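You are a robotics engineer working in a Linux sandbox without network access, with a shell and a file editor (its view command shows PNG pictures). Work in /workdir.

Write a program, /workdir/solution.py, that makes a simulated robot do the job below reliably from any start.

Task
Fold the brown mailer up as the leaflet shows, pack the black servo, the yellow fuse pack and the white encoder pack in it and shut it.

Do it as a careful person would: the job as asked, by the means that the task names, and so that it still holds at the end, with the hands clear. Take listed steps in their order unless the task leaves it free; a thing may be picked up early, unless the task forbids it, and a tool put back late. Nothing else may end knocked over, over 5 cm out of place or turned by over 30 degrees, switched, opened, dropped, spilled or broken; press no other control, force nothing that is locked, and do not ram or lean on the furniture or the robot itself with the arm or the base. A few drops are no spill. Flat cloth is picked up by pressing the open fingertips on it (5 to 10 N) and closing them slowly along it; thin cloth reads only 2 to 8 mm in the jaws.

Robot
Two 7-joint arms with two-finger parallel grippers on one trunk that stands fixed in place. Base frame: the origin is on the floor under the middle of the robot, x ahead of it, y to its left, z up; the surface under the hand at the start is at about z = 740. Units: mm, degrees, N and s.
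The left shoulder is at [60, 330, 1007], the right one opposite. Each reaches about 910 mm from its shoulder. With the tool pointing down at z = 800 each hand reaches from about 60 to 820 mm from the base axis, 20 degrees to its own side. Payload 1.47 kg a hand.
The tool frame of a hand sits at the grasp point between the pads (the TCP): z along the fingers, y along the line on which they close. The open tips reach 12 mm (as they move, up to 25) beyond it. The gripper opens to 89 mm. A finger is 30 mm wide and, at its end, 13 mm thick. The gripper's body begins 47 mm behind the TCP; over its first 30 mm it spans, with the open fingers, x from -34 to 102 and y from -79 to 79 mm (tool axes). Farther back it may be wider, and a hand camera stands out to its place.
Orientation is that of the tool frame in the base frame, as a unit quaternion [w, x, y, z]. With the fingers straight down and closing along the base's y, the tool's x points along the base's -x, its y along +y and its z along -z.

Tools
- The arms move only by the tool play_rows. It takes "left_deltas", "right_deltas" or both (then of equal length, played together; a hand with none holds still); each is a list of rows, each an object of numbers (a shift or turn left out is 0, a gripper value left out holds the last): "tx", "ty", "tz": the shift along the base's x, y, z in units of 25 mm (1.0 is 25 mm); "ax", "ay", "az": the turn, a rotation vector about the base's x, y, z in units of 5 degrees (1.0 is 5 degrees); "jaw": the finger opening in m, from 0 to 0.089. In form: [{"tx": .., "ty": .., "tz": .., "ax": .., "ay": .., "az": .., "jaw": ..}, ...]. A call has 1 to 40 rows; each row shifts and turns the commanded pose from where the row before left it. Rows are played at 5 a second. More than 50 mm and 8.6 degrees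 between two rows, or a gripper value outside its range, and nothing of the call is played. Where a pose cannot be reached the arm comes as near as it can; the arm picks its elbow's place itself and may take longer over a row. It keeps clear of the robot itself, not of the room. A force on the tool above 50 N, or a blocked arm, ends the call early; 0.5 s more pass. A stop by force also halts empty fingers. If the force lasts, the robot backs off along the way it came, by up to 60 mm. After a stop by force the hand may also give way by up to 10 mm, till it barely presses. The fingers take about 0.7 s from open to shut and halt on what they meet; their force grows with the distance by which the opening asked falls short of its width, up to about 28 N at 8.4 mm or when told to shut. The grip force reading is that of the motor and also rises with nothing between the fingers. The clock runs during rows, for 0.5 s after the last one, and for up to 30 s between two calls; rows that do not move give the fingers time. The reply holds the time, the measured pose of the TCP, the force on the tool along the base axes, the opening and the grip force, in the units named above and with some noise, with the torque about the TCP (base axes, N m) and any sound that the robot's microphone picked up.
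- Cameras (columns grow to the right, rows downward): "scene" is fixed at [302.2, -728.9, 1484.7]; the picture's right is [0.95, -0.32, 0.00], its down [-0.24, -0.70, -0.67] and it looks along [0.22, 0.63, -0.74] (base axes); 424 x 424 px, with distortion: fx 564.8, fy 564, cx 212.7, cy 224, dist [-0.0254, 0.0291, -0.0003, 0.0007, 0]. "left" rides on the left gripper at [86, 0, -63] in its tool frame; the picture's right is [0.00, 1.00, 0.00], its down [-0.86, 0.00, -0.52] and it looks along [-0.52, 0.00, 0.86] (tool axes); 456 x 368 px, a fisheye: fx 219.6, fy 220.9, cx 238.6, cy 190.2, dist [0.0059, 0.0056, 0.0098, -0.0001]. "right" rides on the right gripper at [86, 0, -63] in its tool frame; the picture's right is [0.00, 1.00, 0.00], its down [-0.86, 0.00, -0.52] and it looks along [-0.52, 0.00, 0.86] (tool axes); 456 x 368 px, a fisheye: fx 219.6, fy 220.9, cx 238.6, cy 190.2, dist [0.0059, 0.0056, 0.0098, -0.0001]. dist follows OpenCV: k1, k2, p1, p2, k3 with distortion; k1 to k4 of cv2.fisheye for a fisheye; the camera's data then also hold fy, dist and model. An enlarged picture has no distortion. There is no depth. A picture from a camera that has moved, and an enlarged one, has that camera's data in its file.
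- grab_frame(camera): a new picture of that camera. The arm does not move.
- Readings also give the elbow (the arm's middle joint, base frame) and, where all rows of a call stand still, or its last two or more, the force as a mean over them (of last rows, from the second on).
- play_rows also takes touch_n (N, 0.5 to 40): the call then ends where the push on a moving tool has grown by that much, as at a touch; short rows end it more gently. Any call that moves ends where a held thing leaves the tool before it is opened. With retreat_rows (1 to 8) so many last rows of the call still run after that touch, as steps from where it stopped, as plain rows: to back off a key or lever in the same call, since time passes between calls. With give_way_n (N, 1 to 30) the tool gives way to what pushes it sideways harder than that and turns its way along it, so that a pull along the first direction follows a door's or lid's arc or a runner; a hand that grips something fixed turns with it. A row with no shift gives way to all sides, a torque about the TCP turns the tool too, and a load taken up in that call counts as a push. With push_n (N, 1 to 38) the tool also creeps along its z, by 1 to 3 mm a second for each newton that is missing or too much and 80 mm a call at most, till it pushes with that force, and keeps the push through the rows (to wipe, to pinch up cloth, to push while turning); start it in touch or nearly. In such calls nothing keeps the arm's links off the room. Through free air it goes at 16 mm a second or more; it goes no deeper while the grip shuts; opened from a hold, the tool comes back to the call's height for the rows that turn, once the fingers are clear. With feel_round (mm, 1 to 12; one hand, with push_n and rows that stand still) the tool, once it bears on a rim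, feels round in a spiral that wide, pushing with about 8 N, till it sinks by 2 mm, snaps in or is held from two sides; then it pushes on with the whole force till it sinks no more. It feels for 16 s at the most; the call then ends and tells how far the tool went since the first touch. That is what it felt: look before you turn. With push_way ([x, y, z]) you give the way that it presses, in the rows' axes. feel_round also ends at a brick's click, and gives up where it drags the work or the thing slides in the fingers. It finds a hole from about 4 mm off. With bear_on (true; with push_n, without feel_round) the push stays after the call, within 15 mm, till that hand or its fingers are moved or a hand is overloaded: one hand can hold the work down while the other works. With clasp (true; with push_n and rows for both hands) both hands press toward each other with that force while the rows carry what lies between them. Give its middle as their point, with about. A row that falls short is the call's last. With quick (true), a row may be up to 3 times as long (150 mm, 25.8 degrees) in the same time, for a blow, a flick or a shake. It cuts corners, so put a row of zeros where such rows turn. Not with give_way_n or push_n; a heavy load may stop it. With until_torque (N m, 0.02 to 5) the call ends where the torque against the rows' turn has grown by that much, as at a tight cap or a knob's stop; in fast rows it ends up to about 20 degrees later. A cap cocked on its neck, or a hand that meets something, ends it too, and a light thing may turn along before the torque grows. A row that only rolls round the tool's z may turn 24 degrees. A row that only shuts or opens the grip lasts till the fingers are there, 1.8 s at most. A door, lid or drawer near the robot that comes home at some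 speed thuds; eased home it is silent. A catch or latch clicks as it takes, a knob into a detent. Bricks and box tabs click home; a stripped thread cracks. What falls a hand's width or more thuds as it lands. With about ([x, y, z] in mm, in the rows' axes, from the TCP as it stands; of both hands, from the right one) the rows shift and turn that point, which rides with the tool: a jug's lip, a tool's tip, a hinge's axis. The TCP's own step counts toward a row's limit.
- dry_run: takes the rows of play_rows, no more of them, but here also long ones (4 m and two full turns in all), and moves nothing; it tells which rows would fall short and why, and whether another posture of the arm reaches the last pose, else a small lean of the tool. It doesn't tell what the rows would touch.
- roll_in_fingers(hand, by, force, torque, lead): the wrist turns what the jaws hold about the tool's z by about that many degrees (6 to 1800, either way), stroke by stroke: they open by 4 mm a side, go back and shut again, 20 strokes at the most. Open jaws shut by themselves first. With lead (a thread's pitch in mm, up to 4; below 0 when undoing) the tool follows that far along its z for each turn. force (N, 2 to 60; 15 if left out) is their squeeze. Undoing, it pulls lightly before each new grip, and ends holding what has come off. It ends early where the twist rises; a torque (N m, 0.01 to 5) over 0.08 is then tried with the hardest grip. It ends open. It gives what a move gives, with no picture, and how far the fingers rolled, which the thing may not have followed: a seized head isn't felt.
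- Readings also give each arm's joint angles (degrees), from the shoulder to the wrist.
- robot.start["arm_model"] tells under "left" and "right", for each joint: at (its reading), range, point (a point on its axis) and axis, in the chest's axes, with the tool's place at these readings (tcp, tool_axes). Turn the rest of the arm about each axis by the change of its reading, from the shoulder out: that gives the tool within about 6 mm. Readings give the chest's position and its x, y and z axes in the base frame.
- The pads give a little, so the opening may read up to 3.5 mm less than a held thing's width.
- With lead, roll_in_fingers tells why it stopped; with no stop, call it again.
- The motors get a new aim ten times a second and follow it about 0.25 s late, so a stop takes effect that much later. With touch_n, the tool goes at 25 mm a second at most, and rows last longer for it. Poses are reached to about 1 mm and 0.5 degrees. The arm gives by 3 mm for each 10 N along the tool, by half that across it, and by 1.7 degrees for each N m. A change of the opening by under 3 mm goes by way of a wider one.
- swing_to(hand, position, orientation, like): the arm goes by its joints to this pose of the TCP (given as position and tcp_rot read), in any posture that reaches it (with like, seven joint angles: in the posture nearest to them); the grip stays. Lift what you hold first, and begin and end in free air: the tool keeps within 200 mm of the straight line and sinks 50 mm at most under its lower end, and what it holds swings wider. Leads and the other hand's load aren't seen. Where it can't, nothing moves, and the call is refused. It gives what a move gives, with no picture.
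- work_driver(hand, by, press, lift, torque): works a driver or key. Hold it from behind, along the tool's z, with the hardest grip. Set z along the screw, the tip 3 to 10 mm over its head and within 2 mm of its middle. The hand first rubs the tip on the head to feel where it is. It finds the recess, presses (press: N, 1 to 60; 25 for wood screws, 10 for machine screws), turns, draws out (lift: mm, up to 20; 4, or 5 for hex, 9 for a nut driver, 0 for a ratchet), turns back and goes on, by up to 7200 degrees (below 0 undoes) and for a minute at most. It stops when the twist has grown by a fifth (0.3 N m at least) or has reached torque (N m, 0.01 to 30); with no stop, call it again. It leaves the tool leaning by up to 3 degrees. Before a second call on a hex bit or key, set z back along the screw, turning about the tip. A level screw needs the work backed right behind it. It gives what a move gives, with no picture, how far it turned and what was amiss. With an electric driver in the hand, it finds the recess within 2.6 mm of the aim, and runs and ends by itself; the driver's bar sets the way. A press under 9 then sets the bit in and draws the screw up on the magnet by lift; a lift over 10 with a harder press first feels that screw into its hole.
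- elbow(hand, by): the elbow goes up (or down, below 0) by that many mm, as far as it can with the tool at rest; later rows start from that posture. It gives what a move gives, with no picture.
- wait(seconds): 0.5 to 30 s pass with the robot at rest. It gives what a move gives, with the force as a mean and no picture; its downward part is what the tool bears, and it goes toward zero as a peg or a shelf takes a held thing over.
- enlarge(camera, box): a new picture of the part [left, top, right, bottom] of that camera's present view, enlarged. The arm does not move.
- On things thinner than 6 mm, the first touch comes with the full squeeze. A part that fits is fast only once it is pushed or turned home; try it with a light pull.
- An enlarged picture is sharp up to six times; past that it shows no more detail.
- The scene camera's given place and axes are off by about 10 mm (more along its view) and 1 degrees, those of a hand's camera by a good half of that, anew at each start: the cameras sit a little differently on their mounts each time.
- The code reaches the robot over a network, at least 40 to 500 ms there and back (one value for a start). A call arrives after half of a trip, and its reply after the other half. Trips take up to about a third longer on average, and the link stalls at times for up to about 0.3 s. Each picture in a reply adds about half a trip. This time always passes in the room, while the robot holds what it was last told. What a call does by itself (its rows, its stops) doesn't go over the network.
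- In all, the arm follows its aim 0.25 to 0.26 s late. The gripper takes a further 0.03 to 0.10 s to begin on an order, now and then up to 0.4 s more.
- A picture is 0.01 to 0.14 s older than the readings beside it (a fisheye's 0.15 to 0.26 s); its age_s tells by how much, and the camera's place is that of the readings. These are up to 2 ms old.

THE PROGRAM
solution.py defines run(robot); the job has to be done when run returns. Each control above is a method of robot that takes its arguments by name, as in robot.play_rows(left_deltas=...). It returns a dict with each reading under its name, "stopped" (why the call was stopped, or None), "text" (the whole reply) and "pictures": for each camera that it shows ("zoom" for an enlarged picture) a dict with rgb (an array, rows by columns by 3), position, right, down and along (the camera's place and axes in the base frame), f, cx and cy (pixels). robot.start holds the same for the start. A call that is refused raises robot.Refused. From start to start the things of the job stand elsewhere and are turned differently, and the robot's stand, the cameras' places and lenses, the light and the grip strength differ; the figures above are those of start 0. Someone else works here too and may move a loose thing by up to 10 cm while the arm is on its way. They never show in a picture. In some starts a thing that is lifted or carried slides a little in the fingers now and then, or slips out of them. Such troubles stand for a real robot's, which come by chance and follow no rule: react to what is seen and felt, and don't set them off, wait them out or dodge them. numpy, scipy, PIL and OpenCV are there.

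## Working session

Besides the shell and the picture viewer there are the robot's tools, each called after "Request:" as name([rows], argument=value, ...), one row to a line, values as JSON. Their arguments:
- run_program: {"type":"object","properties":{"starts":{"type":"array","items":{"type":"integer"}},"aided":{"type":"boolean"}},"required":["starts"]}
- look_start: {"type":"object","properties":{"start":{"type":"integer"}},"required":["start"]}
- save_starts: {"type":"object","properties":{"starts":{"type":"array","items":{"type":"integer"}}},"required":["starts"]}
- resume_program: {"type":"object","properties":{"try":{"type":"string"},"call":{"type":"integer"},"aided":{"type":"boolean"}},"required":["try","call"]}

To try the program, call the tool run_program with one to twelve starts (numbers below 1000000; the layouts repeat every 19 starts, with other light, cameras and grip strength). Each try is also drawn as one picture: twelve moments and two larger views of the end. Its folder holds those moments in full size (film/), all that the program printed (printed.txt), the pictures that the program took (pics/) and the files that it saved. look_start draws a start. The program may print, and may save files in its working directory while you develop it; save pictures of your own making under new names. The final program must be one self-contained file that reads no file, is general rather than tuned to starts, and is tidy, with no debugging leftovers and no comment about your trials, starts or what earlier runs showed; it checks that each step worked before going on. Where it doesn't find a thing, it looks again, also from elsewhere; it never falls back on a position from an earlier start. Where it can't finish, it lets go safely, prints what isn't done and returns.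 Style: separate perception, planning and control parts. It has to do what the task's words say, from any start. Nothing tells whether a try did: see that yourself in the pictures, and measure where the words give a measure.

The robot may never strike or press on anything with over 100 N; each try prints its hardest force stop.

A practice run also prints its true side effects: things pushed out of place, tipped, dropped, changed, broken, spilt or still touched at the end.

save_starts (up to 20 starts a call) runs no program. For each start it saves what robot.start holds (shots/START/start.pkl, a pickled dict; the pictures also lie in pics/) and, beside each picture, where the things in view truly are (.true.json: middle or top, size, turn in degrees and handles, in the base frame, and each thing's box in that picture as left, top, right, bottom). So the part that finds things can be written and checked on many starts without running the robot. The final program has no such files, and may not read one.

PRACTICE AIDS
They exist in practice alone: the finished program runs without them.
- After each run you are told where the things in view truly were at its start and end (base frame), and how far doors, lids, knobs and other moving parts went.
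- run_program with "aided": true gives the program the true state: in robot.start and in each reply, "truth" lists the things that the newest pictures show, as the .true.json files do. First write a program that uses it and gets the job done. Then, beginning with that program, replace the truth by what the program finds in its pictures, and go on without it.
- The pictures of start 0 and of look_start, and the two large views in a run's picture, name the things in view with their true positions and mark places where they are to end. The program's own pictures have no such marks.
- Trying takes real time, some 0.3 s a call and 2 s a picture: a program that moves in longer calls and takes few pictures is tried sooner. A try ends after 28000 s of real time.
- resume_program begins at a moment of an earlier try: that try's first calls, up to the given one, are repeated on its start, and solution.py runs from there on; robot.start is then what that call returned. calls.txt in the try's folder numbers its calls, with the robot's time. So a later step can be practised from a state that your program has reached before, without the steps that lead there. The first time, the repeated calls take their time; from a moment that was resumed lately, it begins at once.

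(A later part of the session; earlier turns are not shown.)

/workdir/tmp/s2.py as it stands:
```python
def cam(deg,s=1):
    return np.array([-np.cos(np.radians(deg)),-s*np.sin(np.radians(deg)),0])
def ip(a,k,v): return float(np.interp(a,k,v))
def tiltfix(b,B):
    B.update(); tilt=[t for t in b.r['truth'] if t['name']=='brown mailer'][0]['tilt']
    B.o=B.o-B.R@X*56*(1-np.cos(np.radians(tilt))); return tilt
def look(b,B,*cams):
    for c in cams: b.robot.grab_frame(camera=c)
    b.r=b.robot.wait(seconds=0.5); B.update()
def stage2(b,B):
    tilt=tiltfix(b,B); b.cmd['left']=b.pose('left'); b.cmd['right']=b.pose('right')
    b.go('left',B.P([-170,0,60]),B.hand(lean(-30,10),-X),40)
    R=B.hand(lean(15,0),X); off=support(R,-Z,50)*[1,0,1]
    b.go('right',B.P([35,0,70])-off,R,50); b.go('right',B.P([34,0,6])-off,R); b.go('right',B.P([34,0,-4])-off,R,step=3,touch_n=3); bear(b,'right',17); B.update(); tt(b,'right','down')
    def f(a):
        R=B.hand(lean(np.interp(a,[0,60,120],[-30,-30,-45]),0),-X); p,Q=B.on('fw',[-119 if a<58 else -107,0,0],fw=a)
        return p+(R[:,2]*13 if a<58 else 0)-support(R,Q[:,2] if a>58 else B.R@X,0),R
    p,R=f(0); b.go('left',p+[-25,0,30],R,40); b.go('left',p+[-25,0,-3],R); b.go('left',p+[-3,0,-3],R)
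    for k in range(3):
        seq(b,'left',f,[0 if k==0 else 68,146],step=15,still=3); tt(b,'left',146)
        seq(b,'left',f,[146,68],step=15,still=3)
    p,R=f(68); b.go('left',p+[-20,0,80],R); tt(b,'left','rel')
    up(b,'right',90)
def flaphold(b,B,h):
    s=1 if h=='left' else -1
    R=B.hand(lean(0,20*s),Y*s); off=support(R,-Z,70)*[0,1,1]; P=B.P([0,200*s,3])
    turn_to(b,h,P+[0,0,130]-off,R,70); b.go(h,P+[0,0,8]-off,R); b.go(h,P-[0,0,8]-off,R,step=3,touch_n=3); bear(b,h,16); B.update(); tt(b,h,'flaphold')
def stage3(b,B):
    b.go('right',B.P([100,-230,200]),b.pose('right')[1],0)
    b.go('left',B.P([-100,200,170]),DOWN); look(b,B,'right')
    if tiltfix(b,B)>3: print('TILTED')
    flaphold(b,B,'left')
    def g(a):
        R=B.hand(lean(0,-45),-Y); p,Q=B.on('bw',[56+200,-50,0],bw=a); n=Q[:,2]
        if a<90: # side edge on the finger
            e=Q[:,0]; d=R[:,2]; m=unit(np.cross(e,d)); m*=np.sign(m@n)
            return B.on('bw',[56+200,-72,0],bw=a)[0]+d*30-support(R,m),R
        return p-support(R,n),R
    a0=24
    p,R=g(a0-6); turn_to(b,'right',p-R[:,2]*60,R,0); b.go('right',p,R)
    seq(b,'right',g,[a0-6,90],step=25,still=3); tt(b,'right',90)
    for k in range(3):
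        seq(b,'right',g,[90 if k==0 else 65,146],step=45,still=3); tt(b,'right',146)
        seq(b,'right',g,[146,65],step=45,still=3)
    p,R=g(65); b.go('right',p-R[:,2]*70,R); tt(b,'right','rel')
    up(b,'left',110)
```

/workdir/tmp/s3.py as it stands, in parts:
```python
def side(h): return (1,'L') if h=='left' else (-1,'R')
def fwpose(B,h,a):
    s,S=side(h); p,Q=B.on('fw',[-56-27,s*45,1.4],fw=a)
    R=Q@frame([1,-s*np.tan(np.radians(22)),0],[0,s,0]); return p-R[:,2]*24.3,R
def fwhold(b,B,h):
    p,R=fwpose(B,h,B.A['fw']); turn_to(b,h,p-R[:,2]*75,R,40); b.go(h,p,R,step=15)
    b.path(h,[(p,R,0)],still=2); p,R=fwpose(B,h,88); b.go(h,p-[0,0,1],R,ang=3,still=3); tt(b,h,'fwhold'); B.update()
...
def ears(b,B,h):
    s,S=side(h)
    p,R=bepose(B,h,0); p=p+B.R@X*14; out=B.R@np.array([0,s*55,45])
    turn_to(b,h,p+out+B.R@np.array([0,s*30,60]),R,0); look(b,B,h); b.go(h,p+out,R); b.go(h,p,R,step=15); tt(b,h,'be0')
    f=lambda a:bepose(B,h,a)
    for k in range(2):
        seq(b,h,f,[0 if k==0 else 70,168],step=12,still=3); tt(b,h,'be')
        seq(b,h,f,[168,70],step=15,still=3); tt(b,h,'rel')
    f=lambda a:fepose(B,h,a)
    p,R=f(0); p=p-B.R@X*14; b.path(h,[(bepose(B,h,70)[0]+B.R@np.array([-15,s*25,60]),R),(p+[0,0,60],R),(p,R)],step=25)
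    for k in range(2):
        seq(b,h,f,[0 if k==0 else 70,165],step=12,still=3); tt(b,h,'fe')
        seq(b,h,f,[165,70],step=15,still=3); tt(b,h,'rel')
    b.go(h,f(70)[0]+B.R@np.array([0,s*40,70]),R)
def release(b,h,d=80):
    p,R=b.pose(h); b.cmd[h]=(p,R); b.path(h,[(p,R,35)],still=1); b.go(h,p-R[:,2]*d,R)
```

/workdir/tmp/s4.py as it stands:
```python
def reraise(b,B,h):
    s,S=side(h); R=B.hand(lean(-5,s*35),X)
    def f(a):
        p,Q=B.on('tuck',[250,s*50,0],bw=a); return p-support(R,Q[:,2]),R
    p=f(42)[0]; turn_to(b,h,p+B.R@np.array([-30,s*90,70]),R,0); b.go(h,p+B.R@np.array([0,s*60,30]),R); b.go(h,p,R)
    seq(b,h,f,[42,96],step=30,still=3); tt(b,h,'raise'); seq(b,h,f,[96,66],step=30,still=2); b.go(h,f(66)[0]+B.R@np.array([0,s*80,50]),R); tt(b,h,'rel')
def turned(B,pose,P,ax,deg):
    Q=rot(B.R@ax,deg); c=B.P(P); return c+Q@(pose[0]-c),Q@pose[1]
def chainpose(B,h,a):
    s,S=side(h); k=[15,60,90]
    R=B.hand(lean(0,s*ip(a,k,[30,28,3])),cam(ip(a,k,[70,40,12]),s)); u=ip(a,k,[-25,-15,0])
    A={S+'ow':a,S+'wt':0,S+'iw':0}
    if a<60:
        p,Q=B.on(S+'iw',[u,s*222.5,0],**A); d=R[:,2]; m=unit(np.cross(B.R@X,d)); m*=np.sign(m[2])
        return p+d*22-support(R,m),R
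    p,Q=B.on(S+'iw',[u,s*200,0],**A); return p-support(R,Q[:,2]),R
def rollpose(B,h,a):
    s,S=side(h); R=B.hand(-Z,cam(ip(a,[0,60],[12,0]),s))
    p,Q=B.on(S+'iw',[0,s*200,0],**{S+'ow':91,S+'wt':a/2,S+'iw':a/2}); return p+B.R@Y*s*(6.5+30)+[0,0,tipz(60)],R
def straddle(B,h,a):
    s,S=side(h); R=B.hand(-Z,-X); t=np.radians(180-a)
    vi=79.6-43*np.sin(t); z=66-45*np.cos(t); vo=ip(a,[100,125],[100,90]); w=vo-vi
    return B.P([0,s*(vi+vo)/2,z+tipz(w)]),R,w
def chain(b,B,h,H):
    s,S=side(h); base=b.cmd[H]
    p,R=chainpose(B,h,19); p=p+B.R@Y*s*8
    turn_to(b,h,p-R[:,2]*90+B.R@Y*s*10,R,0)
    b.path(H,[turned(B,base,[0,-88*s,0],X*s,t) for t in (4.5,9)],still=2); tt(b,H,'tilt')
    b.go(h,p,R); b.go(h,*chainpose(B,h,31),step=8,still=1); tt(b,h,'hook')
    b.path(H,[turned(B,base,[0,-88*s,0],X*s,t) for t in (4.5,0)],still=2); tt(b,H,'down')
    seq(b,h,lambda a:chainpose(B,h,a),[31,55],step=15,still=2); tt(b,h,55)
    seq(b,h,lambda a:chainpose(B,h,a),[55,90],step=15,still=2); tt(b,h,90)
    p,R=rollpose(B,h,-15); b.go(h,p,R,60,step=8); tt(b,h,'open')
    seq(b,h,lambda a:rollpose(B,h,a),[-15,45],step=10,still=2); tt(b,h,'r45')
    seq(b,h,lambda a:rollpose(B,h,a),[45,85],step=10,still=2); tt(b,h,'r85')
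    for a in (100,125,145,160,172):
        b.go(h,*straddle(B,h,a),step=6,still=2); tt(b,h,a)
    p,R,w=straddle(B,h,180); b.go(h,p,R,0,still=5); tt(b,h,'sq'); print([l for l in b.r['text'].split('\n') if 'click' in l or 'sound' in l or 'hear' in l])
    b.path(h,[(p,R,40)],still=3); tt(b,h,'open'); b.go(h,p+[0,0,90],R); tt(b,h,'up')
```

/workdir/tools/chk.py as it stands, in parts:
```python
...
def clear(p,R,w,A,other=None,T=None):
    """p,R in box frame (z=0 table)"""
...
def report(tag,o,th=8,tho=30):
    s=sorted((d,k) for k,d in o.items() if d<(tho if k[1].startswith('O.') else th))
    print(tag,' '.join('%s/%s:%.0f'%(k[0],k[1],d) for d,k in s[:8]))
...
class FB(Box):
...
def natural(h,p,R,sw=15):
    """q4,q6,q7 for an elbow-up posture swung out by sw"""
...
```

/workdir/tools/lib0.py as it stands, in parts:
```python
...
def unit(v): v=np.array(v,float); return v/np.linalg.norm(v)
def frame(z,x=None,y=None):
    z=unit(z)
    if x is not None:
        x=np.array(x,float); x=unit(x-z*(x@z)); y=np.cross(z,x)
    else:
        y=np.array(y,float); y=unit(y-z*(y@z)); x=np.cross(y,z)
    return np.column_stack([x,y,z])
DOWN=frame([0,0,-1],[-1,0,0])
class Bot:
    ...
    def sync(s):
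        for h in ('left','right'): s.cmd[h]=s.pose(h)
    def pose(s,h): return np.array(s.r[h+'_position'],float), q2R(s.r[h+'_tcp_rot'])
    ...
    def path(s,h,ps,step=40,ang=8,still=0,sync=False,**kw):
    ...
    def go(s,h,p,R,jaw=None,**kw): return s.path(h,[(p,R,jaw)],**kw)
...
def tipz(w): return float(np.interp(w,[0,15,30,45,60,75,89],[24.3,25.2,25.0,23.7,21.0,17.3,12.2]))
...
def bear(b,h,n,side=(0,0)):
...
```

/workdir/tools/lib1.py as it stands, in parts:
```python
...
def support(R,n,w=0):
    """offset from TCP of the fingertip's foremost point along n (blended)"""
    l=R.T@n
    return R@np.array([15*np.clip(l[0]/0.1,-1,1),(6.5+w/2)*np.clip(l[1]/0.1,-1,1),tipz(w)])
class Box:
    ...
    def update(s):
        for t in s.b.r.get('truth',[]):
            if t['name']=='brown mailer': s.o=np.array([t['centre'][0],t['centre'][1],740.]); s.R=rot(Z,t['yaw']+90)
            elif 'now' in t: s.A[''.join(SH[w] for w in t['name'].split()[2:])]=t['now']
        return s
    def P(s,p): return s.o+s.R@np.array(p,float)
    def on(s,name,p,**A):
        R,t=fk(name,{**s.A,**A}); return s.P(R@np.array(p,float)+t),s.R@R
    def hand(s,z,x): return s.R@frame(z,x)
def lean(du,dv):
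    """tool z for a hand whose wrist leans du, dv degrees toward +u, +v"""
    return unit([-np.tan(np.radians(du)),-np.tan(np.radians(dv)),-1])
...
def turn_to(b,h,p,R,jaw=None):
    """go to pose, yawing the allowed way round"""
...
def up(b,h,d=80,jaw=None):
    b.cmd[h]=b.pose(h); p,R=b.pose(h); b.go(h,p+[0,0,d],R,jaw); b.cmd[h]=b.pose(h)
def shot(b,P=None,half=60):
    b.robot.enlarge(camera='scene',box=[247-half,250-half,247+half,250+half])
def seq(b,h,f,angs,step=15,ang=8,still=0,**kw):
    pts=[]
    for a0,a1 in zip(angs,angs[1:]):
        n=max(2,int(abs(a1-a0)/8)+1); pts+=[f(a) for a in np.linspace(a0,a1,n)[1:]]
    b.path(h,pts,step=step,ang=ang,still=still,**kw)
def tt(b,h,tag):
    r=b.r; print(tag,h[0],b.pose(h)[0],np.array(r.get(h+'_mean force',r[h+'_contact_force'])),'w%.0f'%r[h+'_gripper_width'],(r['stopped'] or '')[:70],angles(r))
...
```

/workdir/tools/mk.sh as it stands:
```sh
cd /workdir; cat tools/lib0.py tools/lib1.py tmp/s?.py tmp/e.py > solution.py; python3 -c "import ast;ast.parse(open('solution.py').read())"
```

```bash
cd /workdir; python3 - <<'E'
s=open('tmp/s2.py').read()
a=s.index("def stage2"); b=s.index("def flaphold"); c=s.index("def stage3")
s=s[:a]+'''def frontpose(B,a):
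    R=B.hand(lean(ip(a,[0,60,120],[-30,-30,-42]),20),-X); p,Q=B.on('fw',[-119 if a<58 else -107,30,0],fw=a)
    return p+(R[:,2]*13 if a<58 else 0)-support(R,Q[:,2] if a>58 else B.R@X,0),R
def stage2(b,B):
    tiltfix(b,B); b.sync()
    b.go('left',B.P([-170,25,60]),B.hand(lean(-30,20),-X),0)
    R=B.hand(lean(18,0),X); off=support(R,-Z,50)*[1,0,1]
    b.go('right',B.P([22,0,80])-off,R,50); b.go('right',B.P([20,0,6])-off,R); b.go('right',B.P([20,0,-4])-off,R,step=3,touch_n=3); bear(b,'right',17); B.update(); tt(b,'right','down')
    f=lambda a:frontpose(B,a)
    p,R=f(0); b.go('left',p+[-25,0,30],R); b.go('left',p+[-25,0,-3],R); b.go('left',p+[-3,0,-3],R)
    seq(b,'left',f,[0,126]); seq(b,'left',f,[126,155],step=2.5,touch_n=3); b.r=b.robot.wait(seconds=6); tt(b,'left','top')
    b.go('left',*f(120)); seq(b,'left',f,[120,66]); p,R=f(66); b.go('left',p+[-20,0,80],R); tt(b,'left','rel')
    up(b,'right',90)
'''+s[b:c]+'''def backpose(B,a):
    k=[18,75,100,115,128]
    R=B.hand(lean(ip(a,k,[-10,0,10,6,0]),ip(a,k,[-45,-45,-25,-15,-15])),X); r=ip(a,k,[190,190,185,140,92]); v=ip(a,k,[-50,-50,-35,-10,10])
    p,Q=B.on('bw',[56+r,v,0],bw=a); n=Q[:,2]
    if a<75:
        d=R[:,2]; m=unit(np.cross(Q[:,0],d)); m*=np.sign(m@n)
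        return B.on('bw',[56+r,-72,0],bw=a)[0]+d*30-support(R,m),R
    return p-support(R,n),R
def stage3(b,B):
    b.go('right',B.P([100,-230,200]),b.pose('right')[1],0)
    b.go('left',B.P([-100,200,170]),DOWN); look(b,B,'right')
    if tiltfix(b,B)>3: print('TILTED')
    flaphold(b,B,'left')
    g=lambda a:backpose(B,a)
    p,R=g(17); turn_to(b,'right',p-R[:,2]*60,R,0); b.go('right',p,R)
    seq(b,'right',g,[17,74],step=25,still=3); tt(b,'right',74)
    seq(b,'right',g,[74,100],step=25,still=3); tt(b,'right',100)
    seq(b,'right',g,[100,128],step=20,still=3); tt(b,'right',128)
    seq(b,'right',g,[128,152],step=2.5,touch_n=3); b.r=b.robot.wait(seconds=6); tt(b,'right','top')
    b.go('right',*g(128)); seq(b,'right',g,[128,76],step=30); p,R=g(76); b.go('right',p+B.R@np.array([45,-20,0]),R); b.go('right',p+B.R@np.array([20,-110,60]),R); tt(b,'right','rel')
    up(b,'left',110)
'''
open('tmp/s2.py','w').write(s)
E
cat > tmp/c1.py <<'E'
exec(open('/workdir/tools/chk.py').read())
for f in ('s2','s3','s4'): exec(open('/workdir/tmp/%s.py'%f).read())
A=dict(fw=80); B=FB(**A)
R=B.hand(lean(0,20),Y); ph=B.P([0,200,3])-support(R,-Z,70)*[0,1,1]; Rh=R
for a in (17,25,50,74,76,90,100,108,115,122,128,136):
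    p,R=backpose(B,a); report('bw %d %s'%(a,p),clear(p,R,0,{**A,'bw':a},(ph,Rh,70)),8,50); report('    holder',clear(ph,Rh,70,{**A,'bw':a}),10)
    if a in (17,74,100,136): print('      ',natural('right',p+[520,0,740],R))
E
python3 tmp/c1.py | grep -v "holder pad.*iw:-0 pad.*back.*$" ; cat > tmp/e.py <<'E'
def run(robot):
    b=Bot(robot); B=Box(b)
    stage2(b,B); stage3(b,B); look(b,B,'left','right')
    fwhold(b,B,'left'); ears(b,B,'right')
    release(b,'left'); b.go('left',B.P([-60,200,170]),b.cmd['left'][1]); look(b,B,'left')
    fwhold(b,B,'right'); ears(b,B,'left')
    p,R=fwpose(B,'right',90); b.go('right',p-[0,0,1],R)
    reraise(b,B,'left'); chain(b,B,'left','right'); shot(b,half=75); b.robot.grab_frame(camera='left')
E
sed -i "s/step=12,still=3); tt(b,h,'[bf]e')/step=12,still=8)/; s/seq(b,h,f,\[16[58],70\],step=15,still=3); tt(b,h,'rel')/seq(b,h,f,[165,70],step=15,still=1)/; s/for k in range(2):/for k in range(1):/" tmp/s3.py; sed -i "s/    b.go(h,f(70)\[0\]+B.R@np.array(\[0,s\*40,70\]),R)/&; tt(b,h,'ears')/" tmp/s3.py; sed -i 's/still=8/still=15/' tmp/s3.py; sh tools/mk.sh
```

```text
bw 17 [253.7 -73.9  48.3] back-/tuck:-4 pad-/tuck:-0 pad+/tuck:6
    holder pad+/Liw:0 pad-/Liw:0 pad+/table:3 pad-/table:3
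       (array([  1.6,  65.8,  16.4,  57.5,  38.2,  49.7, -13.6]), np.float64(0.008321583254371573))
bw 25 [244.3 -73.7  73. ] back-/tuck:-3 pad-/tuck:-0 pad+/tuck:6
    holder pad+/Liw:0 pad-/Liw:0 pad+/table:3 pad-/table:3
bw 50 [194.5 -73.1 138. ] back-/tuck:-1 pad-/tuck:-0 pad+/tuck:5 link-/tuck:5
    holder pad+/Liw:0 pad-/Liw:0 pad+/table:3 pad-/table:3
bw 74 [124.7 -72.6 175.1] pad-/tuck:-0 link-/tuck:1 pad+/tuck:2 back-/tuck:4 pad+/lid:5 pad-/lid:5
    holder pad+/Liw:0 pad-/Liw:0 pad+/table:3 pad-/table:3
       (array([-10.7,  33.1,  27.8,  94.6,  38.3,  51.5, -11.6]), np.float64(0.007355801827205795))
bw 76 [118.4 -70.9 198.1] pad-/tuck:-4 pad+/tuck:-2 back-/tuck:0 back+/tuck:6 pad+/lid:7
    holder pad+/Liw:0 pad-/Liw:0 pad+/table:3 pad-/table:3
bw 90 [ 74.5 -53.5 207.6] pad+/tuck:0 pad-/tuck:0 back-/tuck:8 back+/tuck:8
    holder pad+/Liw:0 pad-/Liw:0 pad+/table:3 pad-/table:3
bw 100 [ 43.9 -39.8 205.5] pad-/tuck:0 pad+/tuck:0
    holder pad+/Liw:0 pad-/Liw:0 pad+/table:3 pad-/table:3
       (array([-8. , 25.6, 34.7, 95.5, 13.8, 62.2, 15.3]), np.float64(0.0020983403570455856))
bw 108 [ 25.6 -23.  178. ] pad+/lid:0 pad-/lid:1 pad-/tuck:5 pad+/tuck:5
    holder pad+/Liw:0 pad-/Liw:0 pad+/table:3 pad-/table:3
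bw 115 [ 15.5  -9.6 152.4] pad+/lid:0 pad-/lid:1
    holder pad+/Liw:0 pad-/Liw:0 pad+/table:3 pad-/table:3
bw 122 [ 12.8   0.9 123.4] pad+/lid:0 pad-/lid:1
    holder pad+/Liw:0 pad-/Liw:0 pad+/table:3 pad-/table:3
bw 128 [15.5 10.  99.9] pad+/lid:1 pad-/lid:1
    holder pad+/Liw:0 pad-/Liw:0 pad+/table:3 pad-/table:3
bw 136 [ 5.8 10.  91.5] pad+/lid:1 pad-/lid:1
    holder pad+/Liw:0 pad-/Liw:0 pad+/table:3 pad-/table:3
       (array([-177. ,  -28.8, -147.7,  110.6,   -3.5,   36.7,   33.6]), np.float64(0.000807850014009887))
```

Request:
resume_program(try="025_start9", call=34, aided=true)

```text
start 9: the program ran to its end; ended at 297 s after 107 calls; force stops 1, the hardest at 52 N; side effects: mailer front is still touched; picture: runs/034_start9/film.png
truly, at the start (base frame, mm): brown mailer middle [539.0, -54.0, 741.0], turned -90.0 degrees; black servo middle [510.0, 264.0, 750.0], turned 41.0 degrees; brown mailer inside top [543.0, -54.0, 743.0], turned -90.0 degrees; yellow fuse pack middle [620.0, 228.0, 748.0], turned 67.0 degrees; white encoder pack middle [613.0, -462.0, 749.0], turned -114.0 degrees; brown mailer left front ear middle [452.0, 56.0, 741.0], turned to -0.0 degrees (shut 90.0, open 0.0); brown mailer left inner wall middle [538.0, 135.0, 741.0], turned to 0.0 degrees (shut 90.0, open 0.0); brown mailer left wall top middle [538.0, 101.0, 741.0], turned to 0.0 degrees (shut 90.0, open 0.0); brown mailer left outer wall middle [538.0, 66.0, 741.0], turned to -0.0 degrees (shut 90.0, open 0.0); brown mailer right front ear middle [453.0, -164.0, 741.0], turned to -0.0 degrees (shut 90.0, open 0.0); brown mailer right outer wall middle [539.0, -174.0, 741.0], turned to -0.0 degrees (shut 90.0, open 0.0); brown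 mailer right wall top middle [539.0, -209.0, 741.0], turned to 0.0 degrees (shut 90.0, open 0.0); brown mailer front wall middle [451.0, -54.0, 741.0], turned to 0.0 degrees (shut 90.0, open 0.0); brown mailer right inner wall middle [540.0, -243.0, 741.0], turned to 0.0 degrees (shut 90.0, open 0.0); brown mailer left back ear middle [625.0, 57.0, 741.0], turned to 0.0 degrees (shut 90.0, open 0.0); brown mailer right back ear middle [626.0, -163.0, 741.0], turned to 0.0 degrees (shut 90.0, open 0.0)
truly, at the end (base frame, mm): brown mailer middle [453.0, 33.0, 742.0], turned -88.0 degrees; black servo middle [509.0, 287.0, 750.0], turned 22.0 degrees; brown mailer inside top [457.0, 33.0, 743.0], turned -88.0 degrees; yellow fuse pack middle [620.0, 228.0, 748.0], turned 67.0 degrees; white encoder pack middle [613.0, -462.0, 749.0], turned -114.0 degrees; brown mailer right front ear middle [424.0, -51.0, 772.0], turned to 94.5 degrees (shut 90.0, open 0.0); brown mailer left inner wall middle [450.0, 135.0, 814.0], turned to 64.7 degrees (shut 90.0, open 0.0); brown mailer front wall middle [396.0, 31.0, 773.0], turned to 90.2 degrees (shut 90.0, open 0.0); brown mailer left wall top middle [449.0, 161.0, 794.0], turned to 31.2 degrees (shut 90.0, open 0.0); brown mailer left back ear middle [493.0, 121.0, 778.0], turned to 86.4 degrees (shut 90.0, open 0.0); brown mailer left front ear middle [419.0, 115.0, 772.0], turned to 93.8 degrees (shut 90.0, open 0.0); brown mailer left outer wall middle [450.0, 141.0, 766.0], turned to 51.3 degrees (shut 90.0, open 0.0); brown mailer right outer wall middle [456.0, -87.0, 742.0], turned to 0.6 degrees (shut 90.0, open 0.0); brown mailer right back ear middle [498.0, -49.0, 778.0], turned to 93.0 degrees (shut 90.0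, open 0.0); brown mailer left lid wing middle [567.0, 136.0, 839.0], turned to -14.9 degrees (shut 90.0, open 0.0); brown mailer right wall top middle [457.0, -122.0, 742.0], turned to 0.2 degrees (shut 90.0, open 0.0)
truly, parts that move: brown mailer left front ear turns from 90 (shut) to 0 (open) degrees: -0 at the start, -0.8 to 165.9 on the way, 93.8 at the end; brown mailer left inner wall turns from 90 (shut) to 0 (open) degrees: 0 at the start, -1.4 to 112.4 on the way, 64.7 at the end; brown mailer left wall top turns from 90 (shut) to 0 (open) degrees: 0 at the start, -0.1 to 62.4 on the way, 31.2 at the end; brown mailer left outer wall turns from 90 (shut) to 0 (open) degrees: -0 at the start, -0.1 to 90.5 on the way, 51.3 at the end; brown mailer right front ear turns from 90 (shut) to 0 (open) degrees: -0 at the start, -0.8 to 167.3 on the way, 94.5 at the end; brown mailer right outer wall turns from 90 (shut) to 0 (open) degrees: -0 at the start, -0 to 9.5 on the way, 0.6 at the end; brown mailer right wall top turns from 90 (shut) to 0 (open) degrees: 0 at the start, -0.1 to 0.2 on the way, 0.2 at the end; brown mailer front wall turns from 90 (shut) to 0 (open) degrees: 0 at the start, 0 to 134.2 on the way, 90.2 at the end
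0 Rbe=93 Rfe=95 Row=2 tuck=-48
rel l [610.3 184.3 930. ] [-0.4 -0.8 -0.4] w0  M453,34,742/-89.0/0 bw=73 fw=90 Lbe=93 Lfe=94 Llidg=-15 Rbe=93 Rfe=95 Row=1 tuck=-64
tilt r [398.9 -25.5 794.4] [-0.1  0.1  5.6] w3  M454,33,756/-88.0/9 bw=72 fw=90 Lbe=93 Lfe=94 Rbe=93 Rfe=94 Row=9
hook l [429.1 254.1 803.2] [ 0.3  0.5 -0.7] w0  M454,33,756/-88.0/9 bw=72 fw=90 Lfe=94 Liw=4 Low=8 Lwt=6 Rbe=93 Rfe=94 Row=10
down r [398.3 -18.3 789.5] [ 1.1 -0.8  4.3] w3  M453,34,743/-89.0/1 bw=72 fw=90 Lbe=93 Lfe=94 Liw=8 Low=20 Lwt=10 Rbe=93 Rfe=94 Row=1
55 l [439.4 215.3 845.7] [-0.4  0.5 -0.3] w0  M453,34,743/-88.0/1 bw=72 fw=90 Lbe=93 Lfe=94 Liw=8 Low=46 Lwt=10 Rbe=93 Rfe=94 Row=1
90 l [462.8 135.4 877.3] [ 0.4  0.5 -0.3] w0  M453,34,742/-88.0/1 fw=90 Lbe=93 Lfe=94 Liw=5 Llidg=-15 Low=86 Lwt=7 Rbe=93 Rfe=94 Row=1
open l [448.7 170.6 873.4] [-0.1  0.6  1.1] w60  M452,34,742/-88.0/0 fw=90 Lbe=93 Lfe=94 Liw=4 Llidg=-15 Low=84 Lwt=6 Rbe=93 Rfe=94 Row=1
r45 l [450.4 126.3 861.7] [1.  1.3 1.3] w60  M452,34,742/-88.0/0 fw=90 Lbe=93 Lfe=94 Liw=14 Llidg=-15 Low=90 Lwt=32 Rbe=93 Rfe=94 Row=1
r85 l [450.6 112.  835.5] [0.2 1.1 1.7] w60  M452,34,742/-88.0/0 bw=72 fw=90 Lbe=100 Lfe=94 Liw=20 Llidg=-15 Low=90 Lwt=62 Rbe=93 Rfe=94 Row=1
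100 l [449.9 103.3 818.4] [-0.1  0.1  3.1] w63  M452,34,741/-88.0/0 bw=72 fw=90 Lbe=99 Lfe=94 Liw=43 Llidg=-15 Low=90 Lwt=58 Rbe=93 Rfe=94 Row=1
   (held thing left) left stopped in row 5 (left
125 l [452.6 100.5 803.7] [-0.8 -0.2  1. ] w46  M453,33,742/-89.0/0 bw=71 fw=90 Lbe=90 Lfe=94 Liw=84 Llidg=-15 Low=89 Lwt=44 Rbe=93 Rfe=94 Row=1
145 l [453.7 103.8 799.4] [-2.6  1.3 14.2] w37  M453,32,741/-89.0/0 bw=72 fw=90 Lbe=91 Lfe=94 Liw=103 Llidg=-15 Low=90 Lwt=35 Rbe=93 Rfe=94 Row=1
160 l [453.8 105.7 798.2] [-6.1 -1.5 21.7] w34  M453,32,741/-89.0/0 bw=72 fw=90 Lbe=89 Lfe=94 Liw=111 Llidg=-15 Low=89 Lwt=32 Rbe=93 Rfe=94 Row=1
!! left off 14 []
172 l [454.  106.4 797.5] [-5.1 -6.5 23.1] w33  M453,32,741/-89.0/0 bw=72 fw=90 Lbe=89 Lfe=94 Liw=112 Llidg=-15 Low=90 Lwt=33 Rbe=93 Rfe=94 Row=1
!! left off 14 []
sq l [454.1 108.3 796.5] [ -2.7 -10.   21.3] w32  M453,34,741/-89.0/0 bw=72 fw=90 Lbe=89 Lfe=94 Liw=112 Llidg=-15 Low=90 Lwt=34 Rbe=93 Rfe=94 Row=1
[]
!! left off 16 []
open l [454.  106.8 797.9] [-0.7 -0.8  2.9] w40  M453,33,742/-89.0/0 bw=73 fw=90 Lbe=89 Lfe=94 Liw=104 Llidg=-15 Low=89 Lwt=36 Rbe=93 Rfe=94 Row=1
!! left off 18 []
up l [449.  129.6 863.1] [ 0.4 -0.7  0.3] w40  M453,33,742/-88.0/0 fw=90 Lbe=86 Lfe=94 Liw=65 Llidg=-15 Low=51 Lwt=31 Rbe=93 Rfe=94
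```

```bash
cd /workdir; head -22 runs/034_start9/printed.txt | cut -c1-250
```

```text
down r [485.3 -24.8 768.4] [-1.1 -0.8 17. ] w51  M472,-24,741/-92.0/0 bw=26 fw=1
top l [425.3   5.1 790. ] [-1.1 -0.2  2.5] w0  M473,-24,741/-92.0/0 bw=26 fw=134 Lfe=-1 Rfe=-1
rel l [351.5  20.8 877.1] [ 0.8 -0.3 -0.3] w0  M473,-24,741/-92.0/0 bw=26 fw=78 Lfe=-1 Rfe=-1
   (held thing left) right stopped in row 3 (righ
flaphold l [480.4 169.1 764.7] [-0.4 -0.2 16.2] w72  M473,-24,742/-92.0/0 bw=25 fw=78 Lfe=-1
74 r [ 596.  -102.1  914.4] [ 2.1 -0.9  0.5] w0  M467,-24,745/-93.0/2 bw=72 Lfe=-1 Low=2 lid=1 tuck=-24
100 r [517.9 -69.4 948.7] [ 1.1 -4.7  4.8] w0  M464,-22,769/-94.0/11 bw=96 Lfe=-1 Liw=2 Low=2 Lwt=7 lid=3 tuck=-59
!! right off 31 []
128 r [502.2 -39.7 852. ] [  1.2 -38.8  22.1] w0  M468,31,748/-87.0/4 bw=140 Lbe=-6 Lfe=-1 Liw=-1 Llidg=-28 Low=3 Lwt=3 lid=-49 Rbe=-8 tuck=-139
top r [504.8 -47.4 854.4] [ -0.2 -13.9   6. ] w0  M462,26,747/-89.0/3 bw=135 Lbe=-4 Lfe=-1 Llidg=-22 Low=2 lid=-47 Rbe=-2 tuck=-134
!! right off 0 ['stopped in row 1 (right hand): the force on the tool passed its limit at 52 N (the readings are from after the stop); the commanded pose is now the measured one']
rel r [ 604.1 -204.4  995.5] [-0.1  0.3 -0.3] w0  M456,38,742/-90.0/0 bw=73 fw=78 Lbe=2 Lfe=-1 Llidg=-15 lid=-20 tuck=-72
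   (held thing left) left stopped in row 3 (left
fwhold l [395.1  86.7 790.5] [-0.3  0.4  2.7] w3  M453,32,741/-90.0/0 bw=69 fw=88 Lbe=1 Lfe=-1 Llidg=-15 lid=-21 Rfe=-1
be0 r [ 534.  -115.1  774.7] [ 0.7 -1.6  0.3] w0  M454,33,742/-90.0/0 bw=68 fw=88 Lbe=1 Lfe=-1 Rbe=8
ears r [ 431.1 -125.5  853.8] [ 0.4 -0.4  1.2] w0  M453,32,742/-90.0/0 bw=60 fw=88 Lbe=1 Lfe=-1 Rbe=93 Rfe=95
fwhold r [396.3 -17.8 789. ] [-0.8 -0.5  3.1] w3  M453,33,741/-89.0/0 bw=60 fw=88 Lfe=-1 Rbe=93 Rfe=95
be0 l [535.4 186.2 774.8] [ 0.7  1.  -0.6] w0  M454,33,742/-90.0/0 bw=61 fw=88 Lbe=5 Llidg=-15 Rbe=93 Rfe=95
ears l [429.8 195.6 854.6] [ 0.1  0.1 -0.8] w0  M453,33,741/-89.0/0 bw=58 fw=88 Lbe=93 Lfe=94 Rbe=93 Rfe=95
raise l [547.3 105.1 922.2] [-0.2  2.4 -3.3] w0  M456,33,748/-90.0/4 bw=92 fw=92 Lfe=94 Llidg=-15 lid=-10 Rbe=93 Rfe=95 Row=2 tuck=-48
rel l [610.3 184.3 930. ] [-0.4 -0.8 -0.4] w0  M453,34,742/-89.0/0 bw=73 fw=90 Lbe=93 Lfe=94 Llidg=-15 Rbe=93 Rfe=95 Row=1 tuck=-64
tilt r [398.9 -25.5 794.4] [-0.1  0.1  5.6] w3  M454,33,756/-88.0/9 bw=72 fw=90 Lbe=93 Lfe=94 Rbe=93 Rfe=94 Row=9
```

View /workdir/runs/034_start9/film.png

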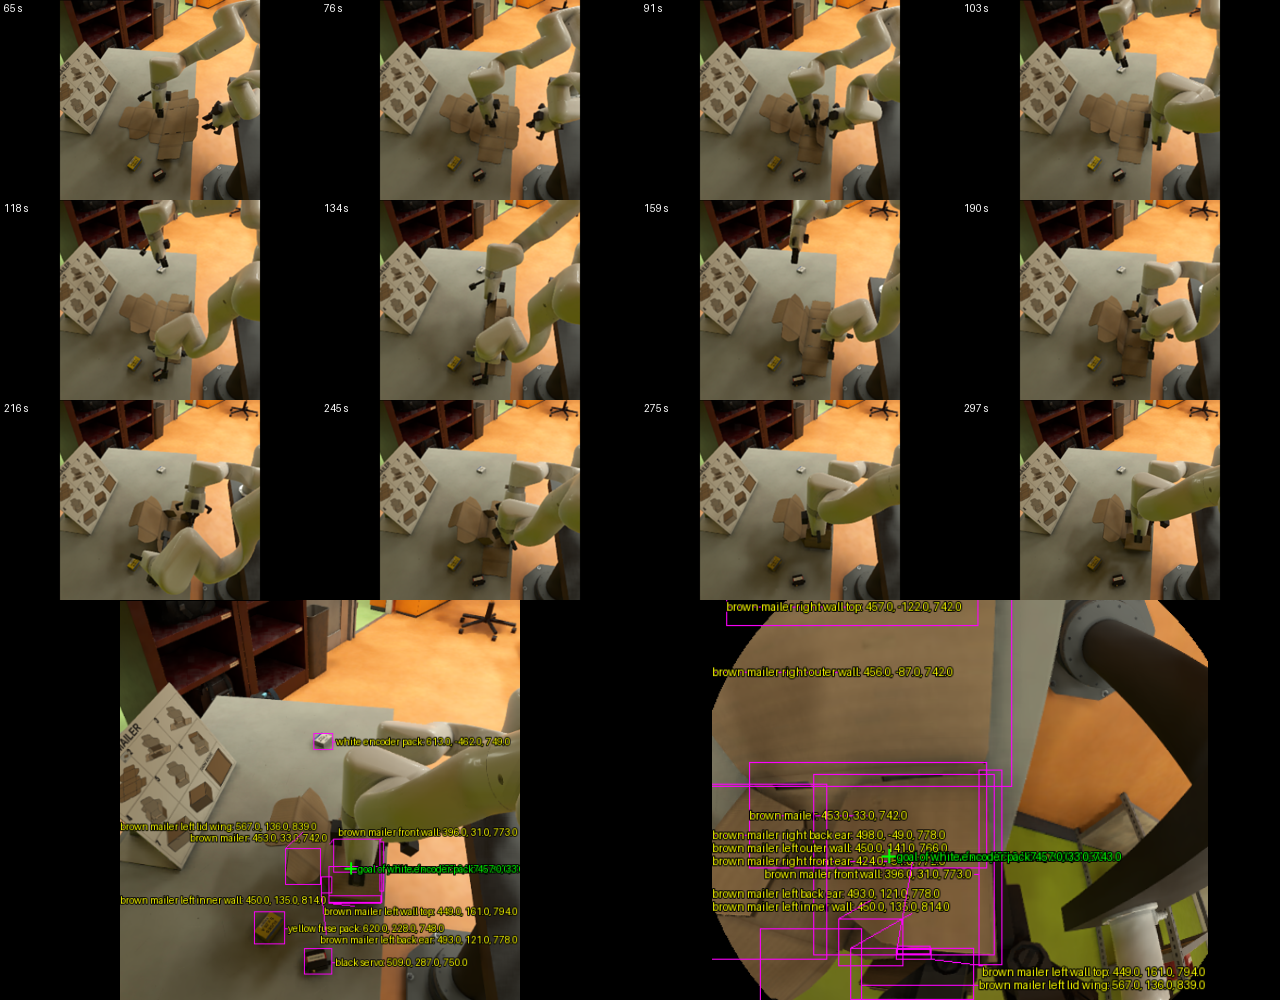

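```bash
cd /workdir; python3 - <<'E'
s=open('tmp/s2.py').read()
c=s.index("def backpose")
s=s[:c]+'''def backpose(B,a):
    R=B.hand(lean(0,-45),-Y); p,Q=B.on('bw',[56+195,-50,0],bw=a); n=Q[:,2]
    if a<90:
        d=R[:,2]; m=unit(np.cross(Q[:,0],d)); m*=np.sign(m@n)
        return B.on('bw',[56+195,-72,0],bw=a)[0]+d*30-support(R,m),R
    return p-support(R,n),R
def stage3(b,B):
    b.go('right',B.P([100,-230,200]),b.pose('right')[1],0)
    b.go('left',B.P([-100,200,170]),DOWN); look(b,B,'right')
    if tiltfix(b,B)>3: print('TILTED')
    flaphold(b,B,'left')
    g=lambda a:backpose(B,a)
    p,R=g(18); turn_to(b,'right',p-R[:,2]*60,R,0); b.go('right',p,R)
    seq(b,'right',g,[18,90],step=25,still=3); tt(b,'right',90)
    seq(b,'right',g,[90,136],step=25,still=20); tt(b,'right',136)
    seq(b,'right',g,[136,62],step=30); p,R=g(62); b.go('right',p-R[:,2]*70,R); tt(b,'right','rel')
    up(b,'left',110)
'''
s=s.replace("seq(b,'left',f,[126,155],step=2.5,touch_n=3)","seq(b,'left',f,[126,155],step=2.5,touch_n=5)")
open('tmp/s2.py','w').write(s)
s=open('tmp/s4.py').read()
a=s.index("def reraise"); b=s.index("def turned"); c=s.index("def chain(")
s=s[:a]+'''def lidpose(B,h,**A):
    s,S=side(h); p,Q=B.on('lid',[56+156,s*42,1.4],**A)
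    R=Q@frame([-1,-s,0],[1,-s,0]); return p-R[:,2]*24.3,R
def lidhold(b,B,h,to=91):
    B.update(); p,R=lidpose(B,h); turn_to(b,h,p-R[:,2]*90,R,50); b.go(h,p,R,step=20); b.path(h,[(p,R,0)],still=2); tt(b,h,'lidpinch')
    a=B.A['bw']; seq(b,h,lambda a:lidpose(B,h,bw=a),[a,to],step=12,still=3); tt(b,h,'lidhold'); B.update()
'''+s[b:c]+'''def raise_side(b,B,h,H):
    s,S=side(h); base=b.cmd[H]
    p,R=chainpose(B,h,19); p=p+B.R@Y*s*8
    turn_to(b,h,p-R[:,2]*90+B.R@Y*s*10,R,0)
    b.path(H,[turned(B,base,[0,-88*s,0],X*s,t) for t in (4.5,9)],still=2); tt(b,H,'tilt')
    b.go(h,p,R); b.go(h,*chainpose(B,h,31),step=8,still=1)
    b.path(H,[turned(B,base,[0,-88*s,0],X*s,t) for t in (4.5,0)],still=2); tt(b,H,'down')
    seq(b,h,lambda a:chainpose(B,h,a),[31,90],step=15,still=2); tt(b,h,90)
def roll(b,B,h):
    p,R=rollpose(B,h,-15); b.go(h,p,R,60,step=8)
    seq(b,h,lambda a:rollpose(B,h,a),[-15,85],step=10,still=2); tt(b,h,'r85')
    for a in (100,125,145,160,172):
        b.go(h,*straddle(B,h,a),step=6,still=2); tt(b,h,a)
    p,R,w=straddle(B,h,180); b.go(h,p,R,0,still=5); tt(b,h,'sq'); print([l for l in b.r['text'].split('\\n') if not l.startswith(('left','right','chest','clock','truth'))])
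    b.path(h,[(p,R,40)],still=3); tt(b,h,'open'); b.go(h,p+[0,0,90],R); tt(b,h,'up')
'''
open('tmp/s4.py','w').write(s)
E
cat > tmp/e.py <<'E'
def run(robot):
    b=Bot(robot); B=Box(b)
    stage2(b,B); stage3(b,B); look(b,B,'left','right')
    fwhold(b,B,'left'); ears(b,B,'right')
    release(b,'left'); b.go('left',B.P([-60,200,170]),b.cmd['left'][1]); look(b,B,'left')
    fwhold(b,B,'right'); ears(b,B,'left')
    release(b,'right'); b.go('right',B.P([-40,-160,230]),b.cmd['right'][1]); look(b,B,'left','right'); tt(b,'right','free')
    lidhold(b,B,'right'); raise_side(b,B,'left','right'); roll(b,B,'left'); release(b,'right'); look(b,B,'left'); tt(b,'right','free'); shot(b,half=75)
E
cat > tmp/c1.py <<'E'
exec(open('/workdir/tools/chk.py').read())
for f in ('s2','s3','s4'): exec(open('/workdir/tmp/%s.py'%f).read())
h='left'; A=dict(fw=80,bw=91,lid=5,Rfe=90,Rbe=90,Lfe=90,Lbe=90); B=FB(**A)
ph,Rh=lidpose(B,'right'); report('hold',clear(ph,Rh,3,A),12); report('hold open',clear(ph,Rh,50,A),12);print(natural('right',ph+[520,0,740],Rh))
p2,R2=lidpose(B,'right',bw=58); print(natural('right',p2+[520,0,740],R2))
for a in (60,90):
    p,R=chainpose(B,h,a); report('ch %d %s'%(a,p),clear(p,R,0,{**A,'Low':a},(ph,Rh,3)),8,60)
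for a in (0,45,85):
    p,R=rollpose(B,h,a); report('ro %d %s'%(a,p),clear(p,R,60,{**A,'Low':90,'Lwt':a/2,'Liw':a/2},(ph,Rh,3)),8,60)
for a in (100,125,145,172):
    p,R,w=straddle(B,h,a); report('st %d %s %.0f'%(a,p,w),{k:v for k,v in clear(p,R,w,{**A,'Low':90,'Lwt':a/2,'Liw':a/2},(ph,Rh,3)).items() if k[0][:3] not in('pad','bac')},8,60)
E
python3 tmp/c1.py; sh tools/mk.sh
```

```text
hold pad-/tuck:0 pad+/tuck:0 pad-/lid:0 pad+/lid:0 pad-/Rlidg:1 pad+/Rlidg:1 link+/tuck:2 link-/tuck:2
hold open body/tuck:6
(array([ 154.3,  -20.4, -133.5,  118.2,   46.8,   37.7, -111.5]), np.float64(0.01193285059139896))
(array([ -1.1,  55.2,  18.2,  59.4,  34.6,  82.4, -77. ]), np.float64(0.0044658384607597))
ch 60 [ -6.8 169.1 112.5] back-/Liw:-1 pad-/Liw:-1 pad+/Liw:4
ch 90 [ 13.3 100.1 137.2] body2/tuck:-5 body/tuck:-5 back-/Liw:-3 horn-/tuck:-1 pad-/Liw:0 pad+/Liw:6 horn-/O.pad-:53 horn-/O.pad+:55
ro 0 [  0.  123.9 134.4] pad-/Liw:-4 back-/Liw:-3
ro 45 [  0.   91.7 122.1] body2/tuck:-3 pad-/Liw:-1 back-/Liw:0 box/tuck:3 horn-/O.pad-:45 horn-/O.pad+:51 horn-/O.back-:52
ro 85 [ 0.  77.3 95.3] box/tuck:-10 body2/tuck:-1 pad-/Liw:-1 box/lid:2 body2/lid:5 back-/Liw:7 body2/Llidg:8 horn-/O.pad-:38
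st 100 [ 0.  68.6 78.5] 63 box/lid:-12 box/tuck:-12 box/Llidg:-8 wrist/tuck:-1 body2/tuck:-1 body2/lid:5 body2/Llidg:6 horn-/O.pad-:33
st 125 [ 0.  67.2 63.8] 46 box/lid:-13 box/tuck:-9 box/Llidg:-9 wrist/tuck:-6 body2/tuck:1 body2/lid:5 body2/Llidg:6 horn-/O.pad-:36
st 145 [ 0.  72.5 53.7] 35 box/lid:-13 box/Llidg:-12 wrist/tuck:-6 box/tuck:1 body2/tuck:2 body2/lid:5 body2/Llidg:6 horn-/O.pad-:43
st 172 [ 0.  81.8 46.6] 16 box/Llidg:-12 box/lid:-12 wrist/tuck:-6 body2/tuck:2 body2/lid:5 body2/Llidg:6 link+/Lwt:6 link+/Low:6
```

```bash
cd /workdir; python3 - <<'E'
s=open('tmp/s4.py').read()
s=s.replace("R=B.hand(lean(0,s*ip(a,k,[30,28,3])),cam(ip(a,k,[70,40,12]),s)); u=ip(a,k,[-25,-15,0])","R=B.hand(lean(ip(a,k,[0,-8,-14]),s*ip(a,k,[30,28,3])),cam(ip(a,k,[70,40,12]),s)); u=ip(a,k,[-25,-20,-12])")
s=s.replace("R=B.hand(-Z,cam(ip(a,[0,60],[12,0]),s))","R=B.hand(lean(-14,0),cam(ip(a,[0,60],[12,0]),s))").replace("return p+B.R@Y*s*(6.5+30)+[0,0,tipz(60)],R","return p+B.R@Y*s*(6.5+30)-R[:,2]*tipz(60)+[0,0,2],R")
s=s.replace("R=B.hand(-Z,-X); t=","R=B.hand(lean(-14,0),-X); t=").replace("return B.P([0,s*(vi+vo)/2,z+tipz(w)]),R,w","return B.P([0,s*(vi+vo)/2,z+2])-R[:,2]*tipz(w),R,w")
s=s.replace("[56+156,s*42,1.4]","[56+156,s*43,1.4]").replace("to=91","to=89")
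open('tmp/s4.py','w').write(s)
E
python3 tmp/c1.py | tail -9; sh tools/mk.sh
```

```text
ch 60 [-14.6 169.4 113.3] back-/Liw:-2 pad-/Liw:-1 pad+/Liw:5
ch 90 [ -5.  100.3 139.6] back-/Liw:-3 pad-/Liw:0 pad+/Liw:7
ro 0 [ -5.1 123.9 135.8] pad-/Liw:-4 back-/Liw:-3
ro 45 [ -5.1  91.7 123.5] pad-/Liw:-2 back-/Liw:0 horn-/O.pad-:57
ro 85 [-5.1 77.3 96.6] pad-/Liw:-2 back-/Liw:7 horn-/O.pad-:56 horn-/O.back-:57
st 100 [-4.9 68.6 79.9] 63 horn-/O.back-:55 horn-/O.pad-:57
st 125 [-5.7 67.2 65.1] 46 horn-/O.back-:58
st 145 [-5.9 72.5 55. ] 35 
st 172 [-6.1 81.8 47.9] 16 link+/Lwt:4 link+/Low:4
```

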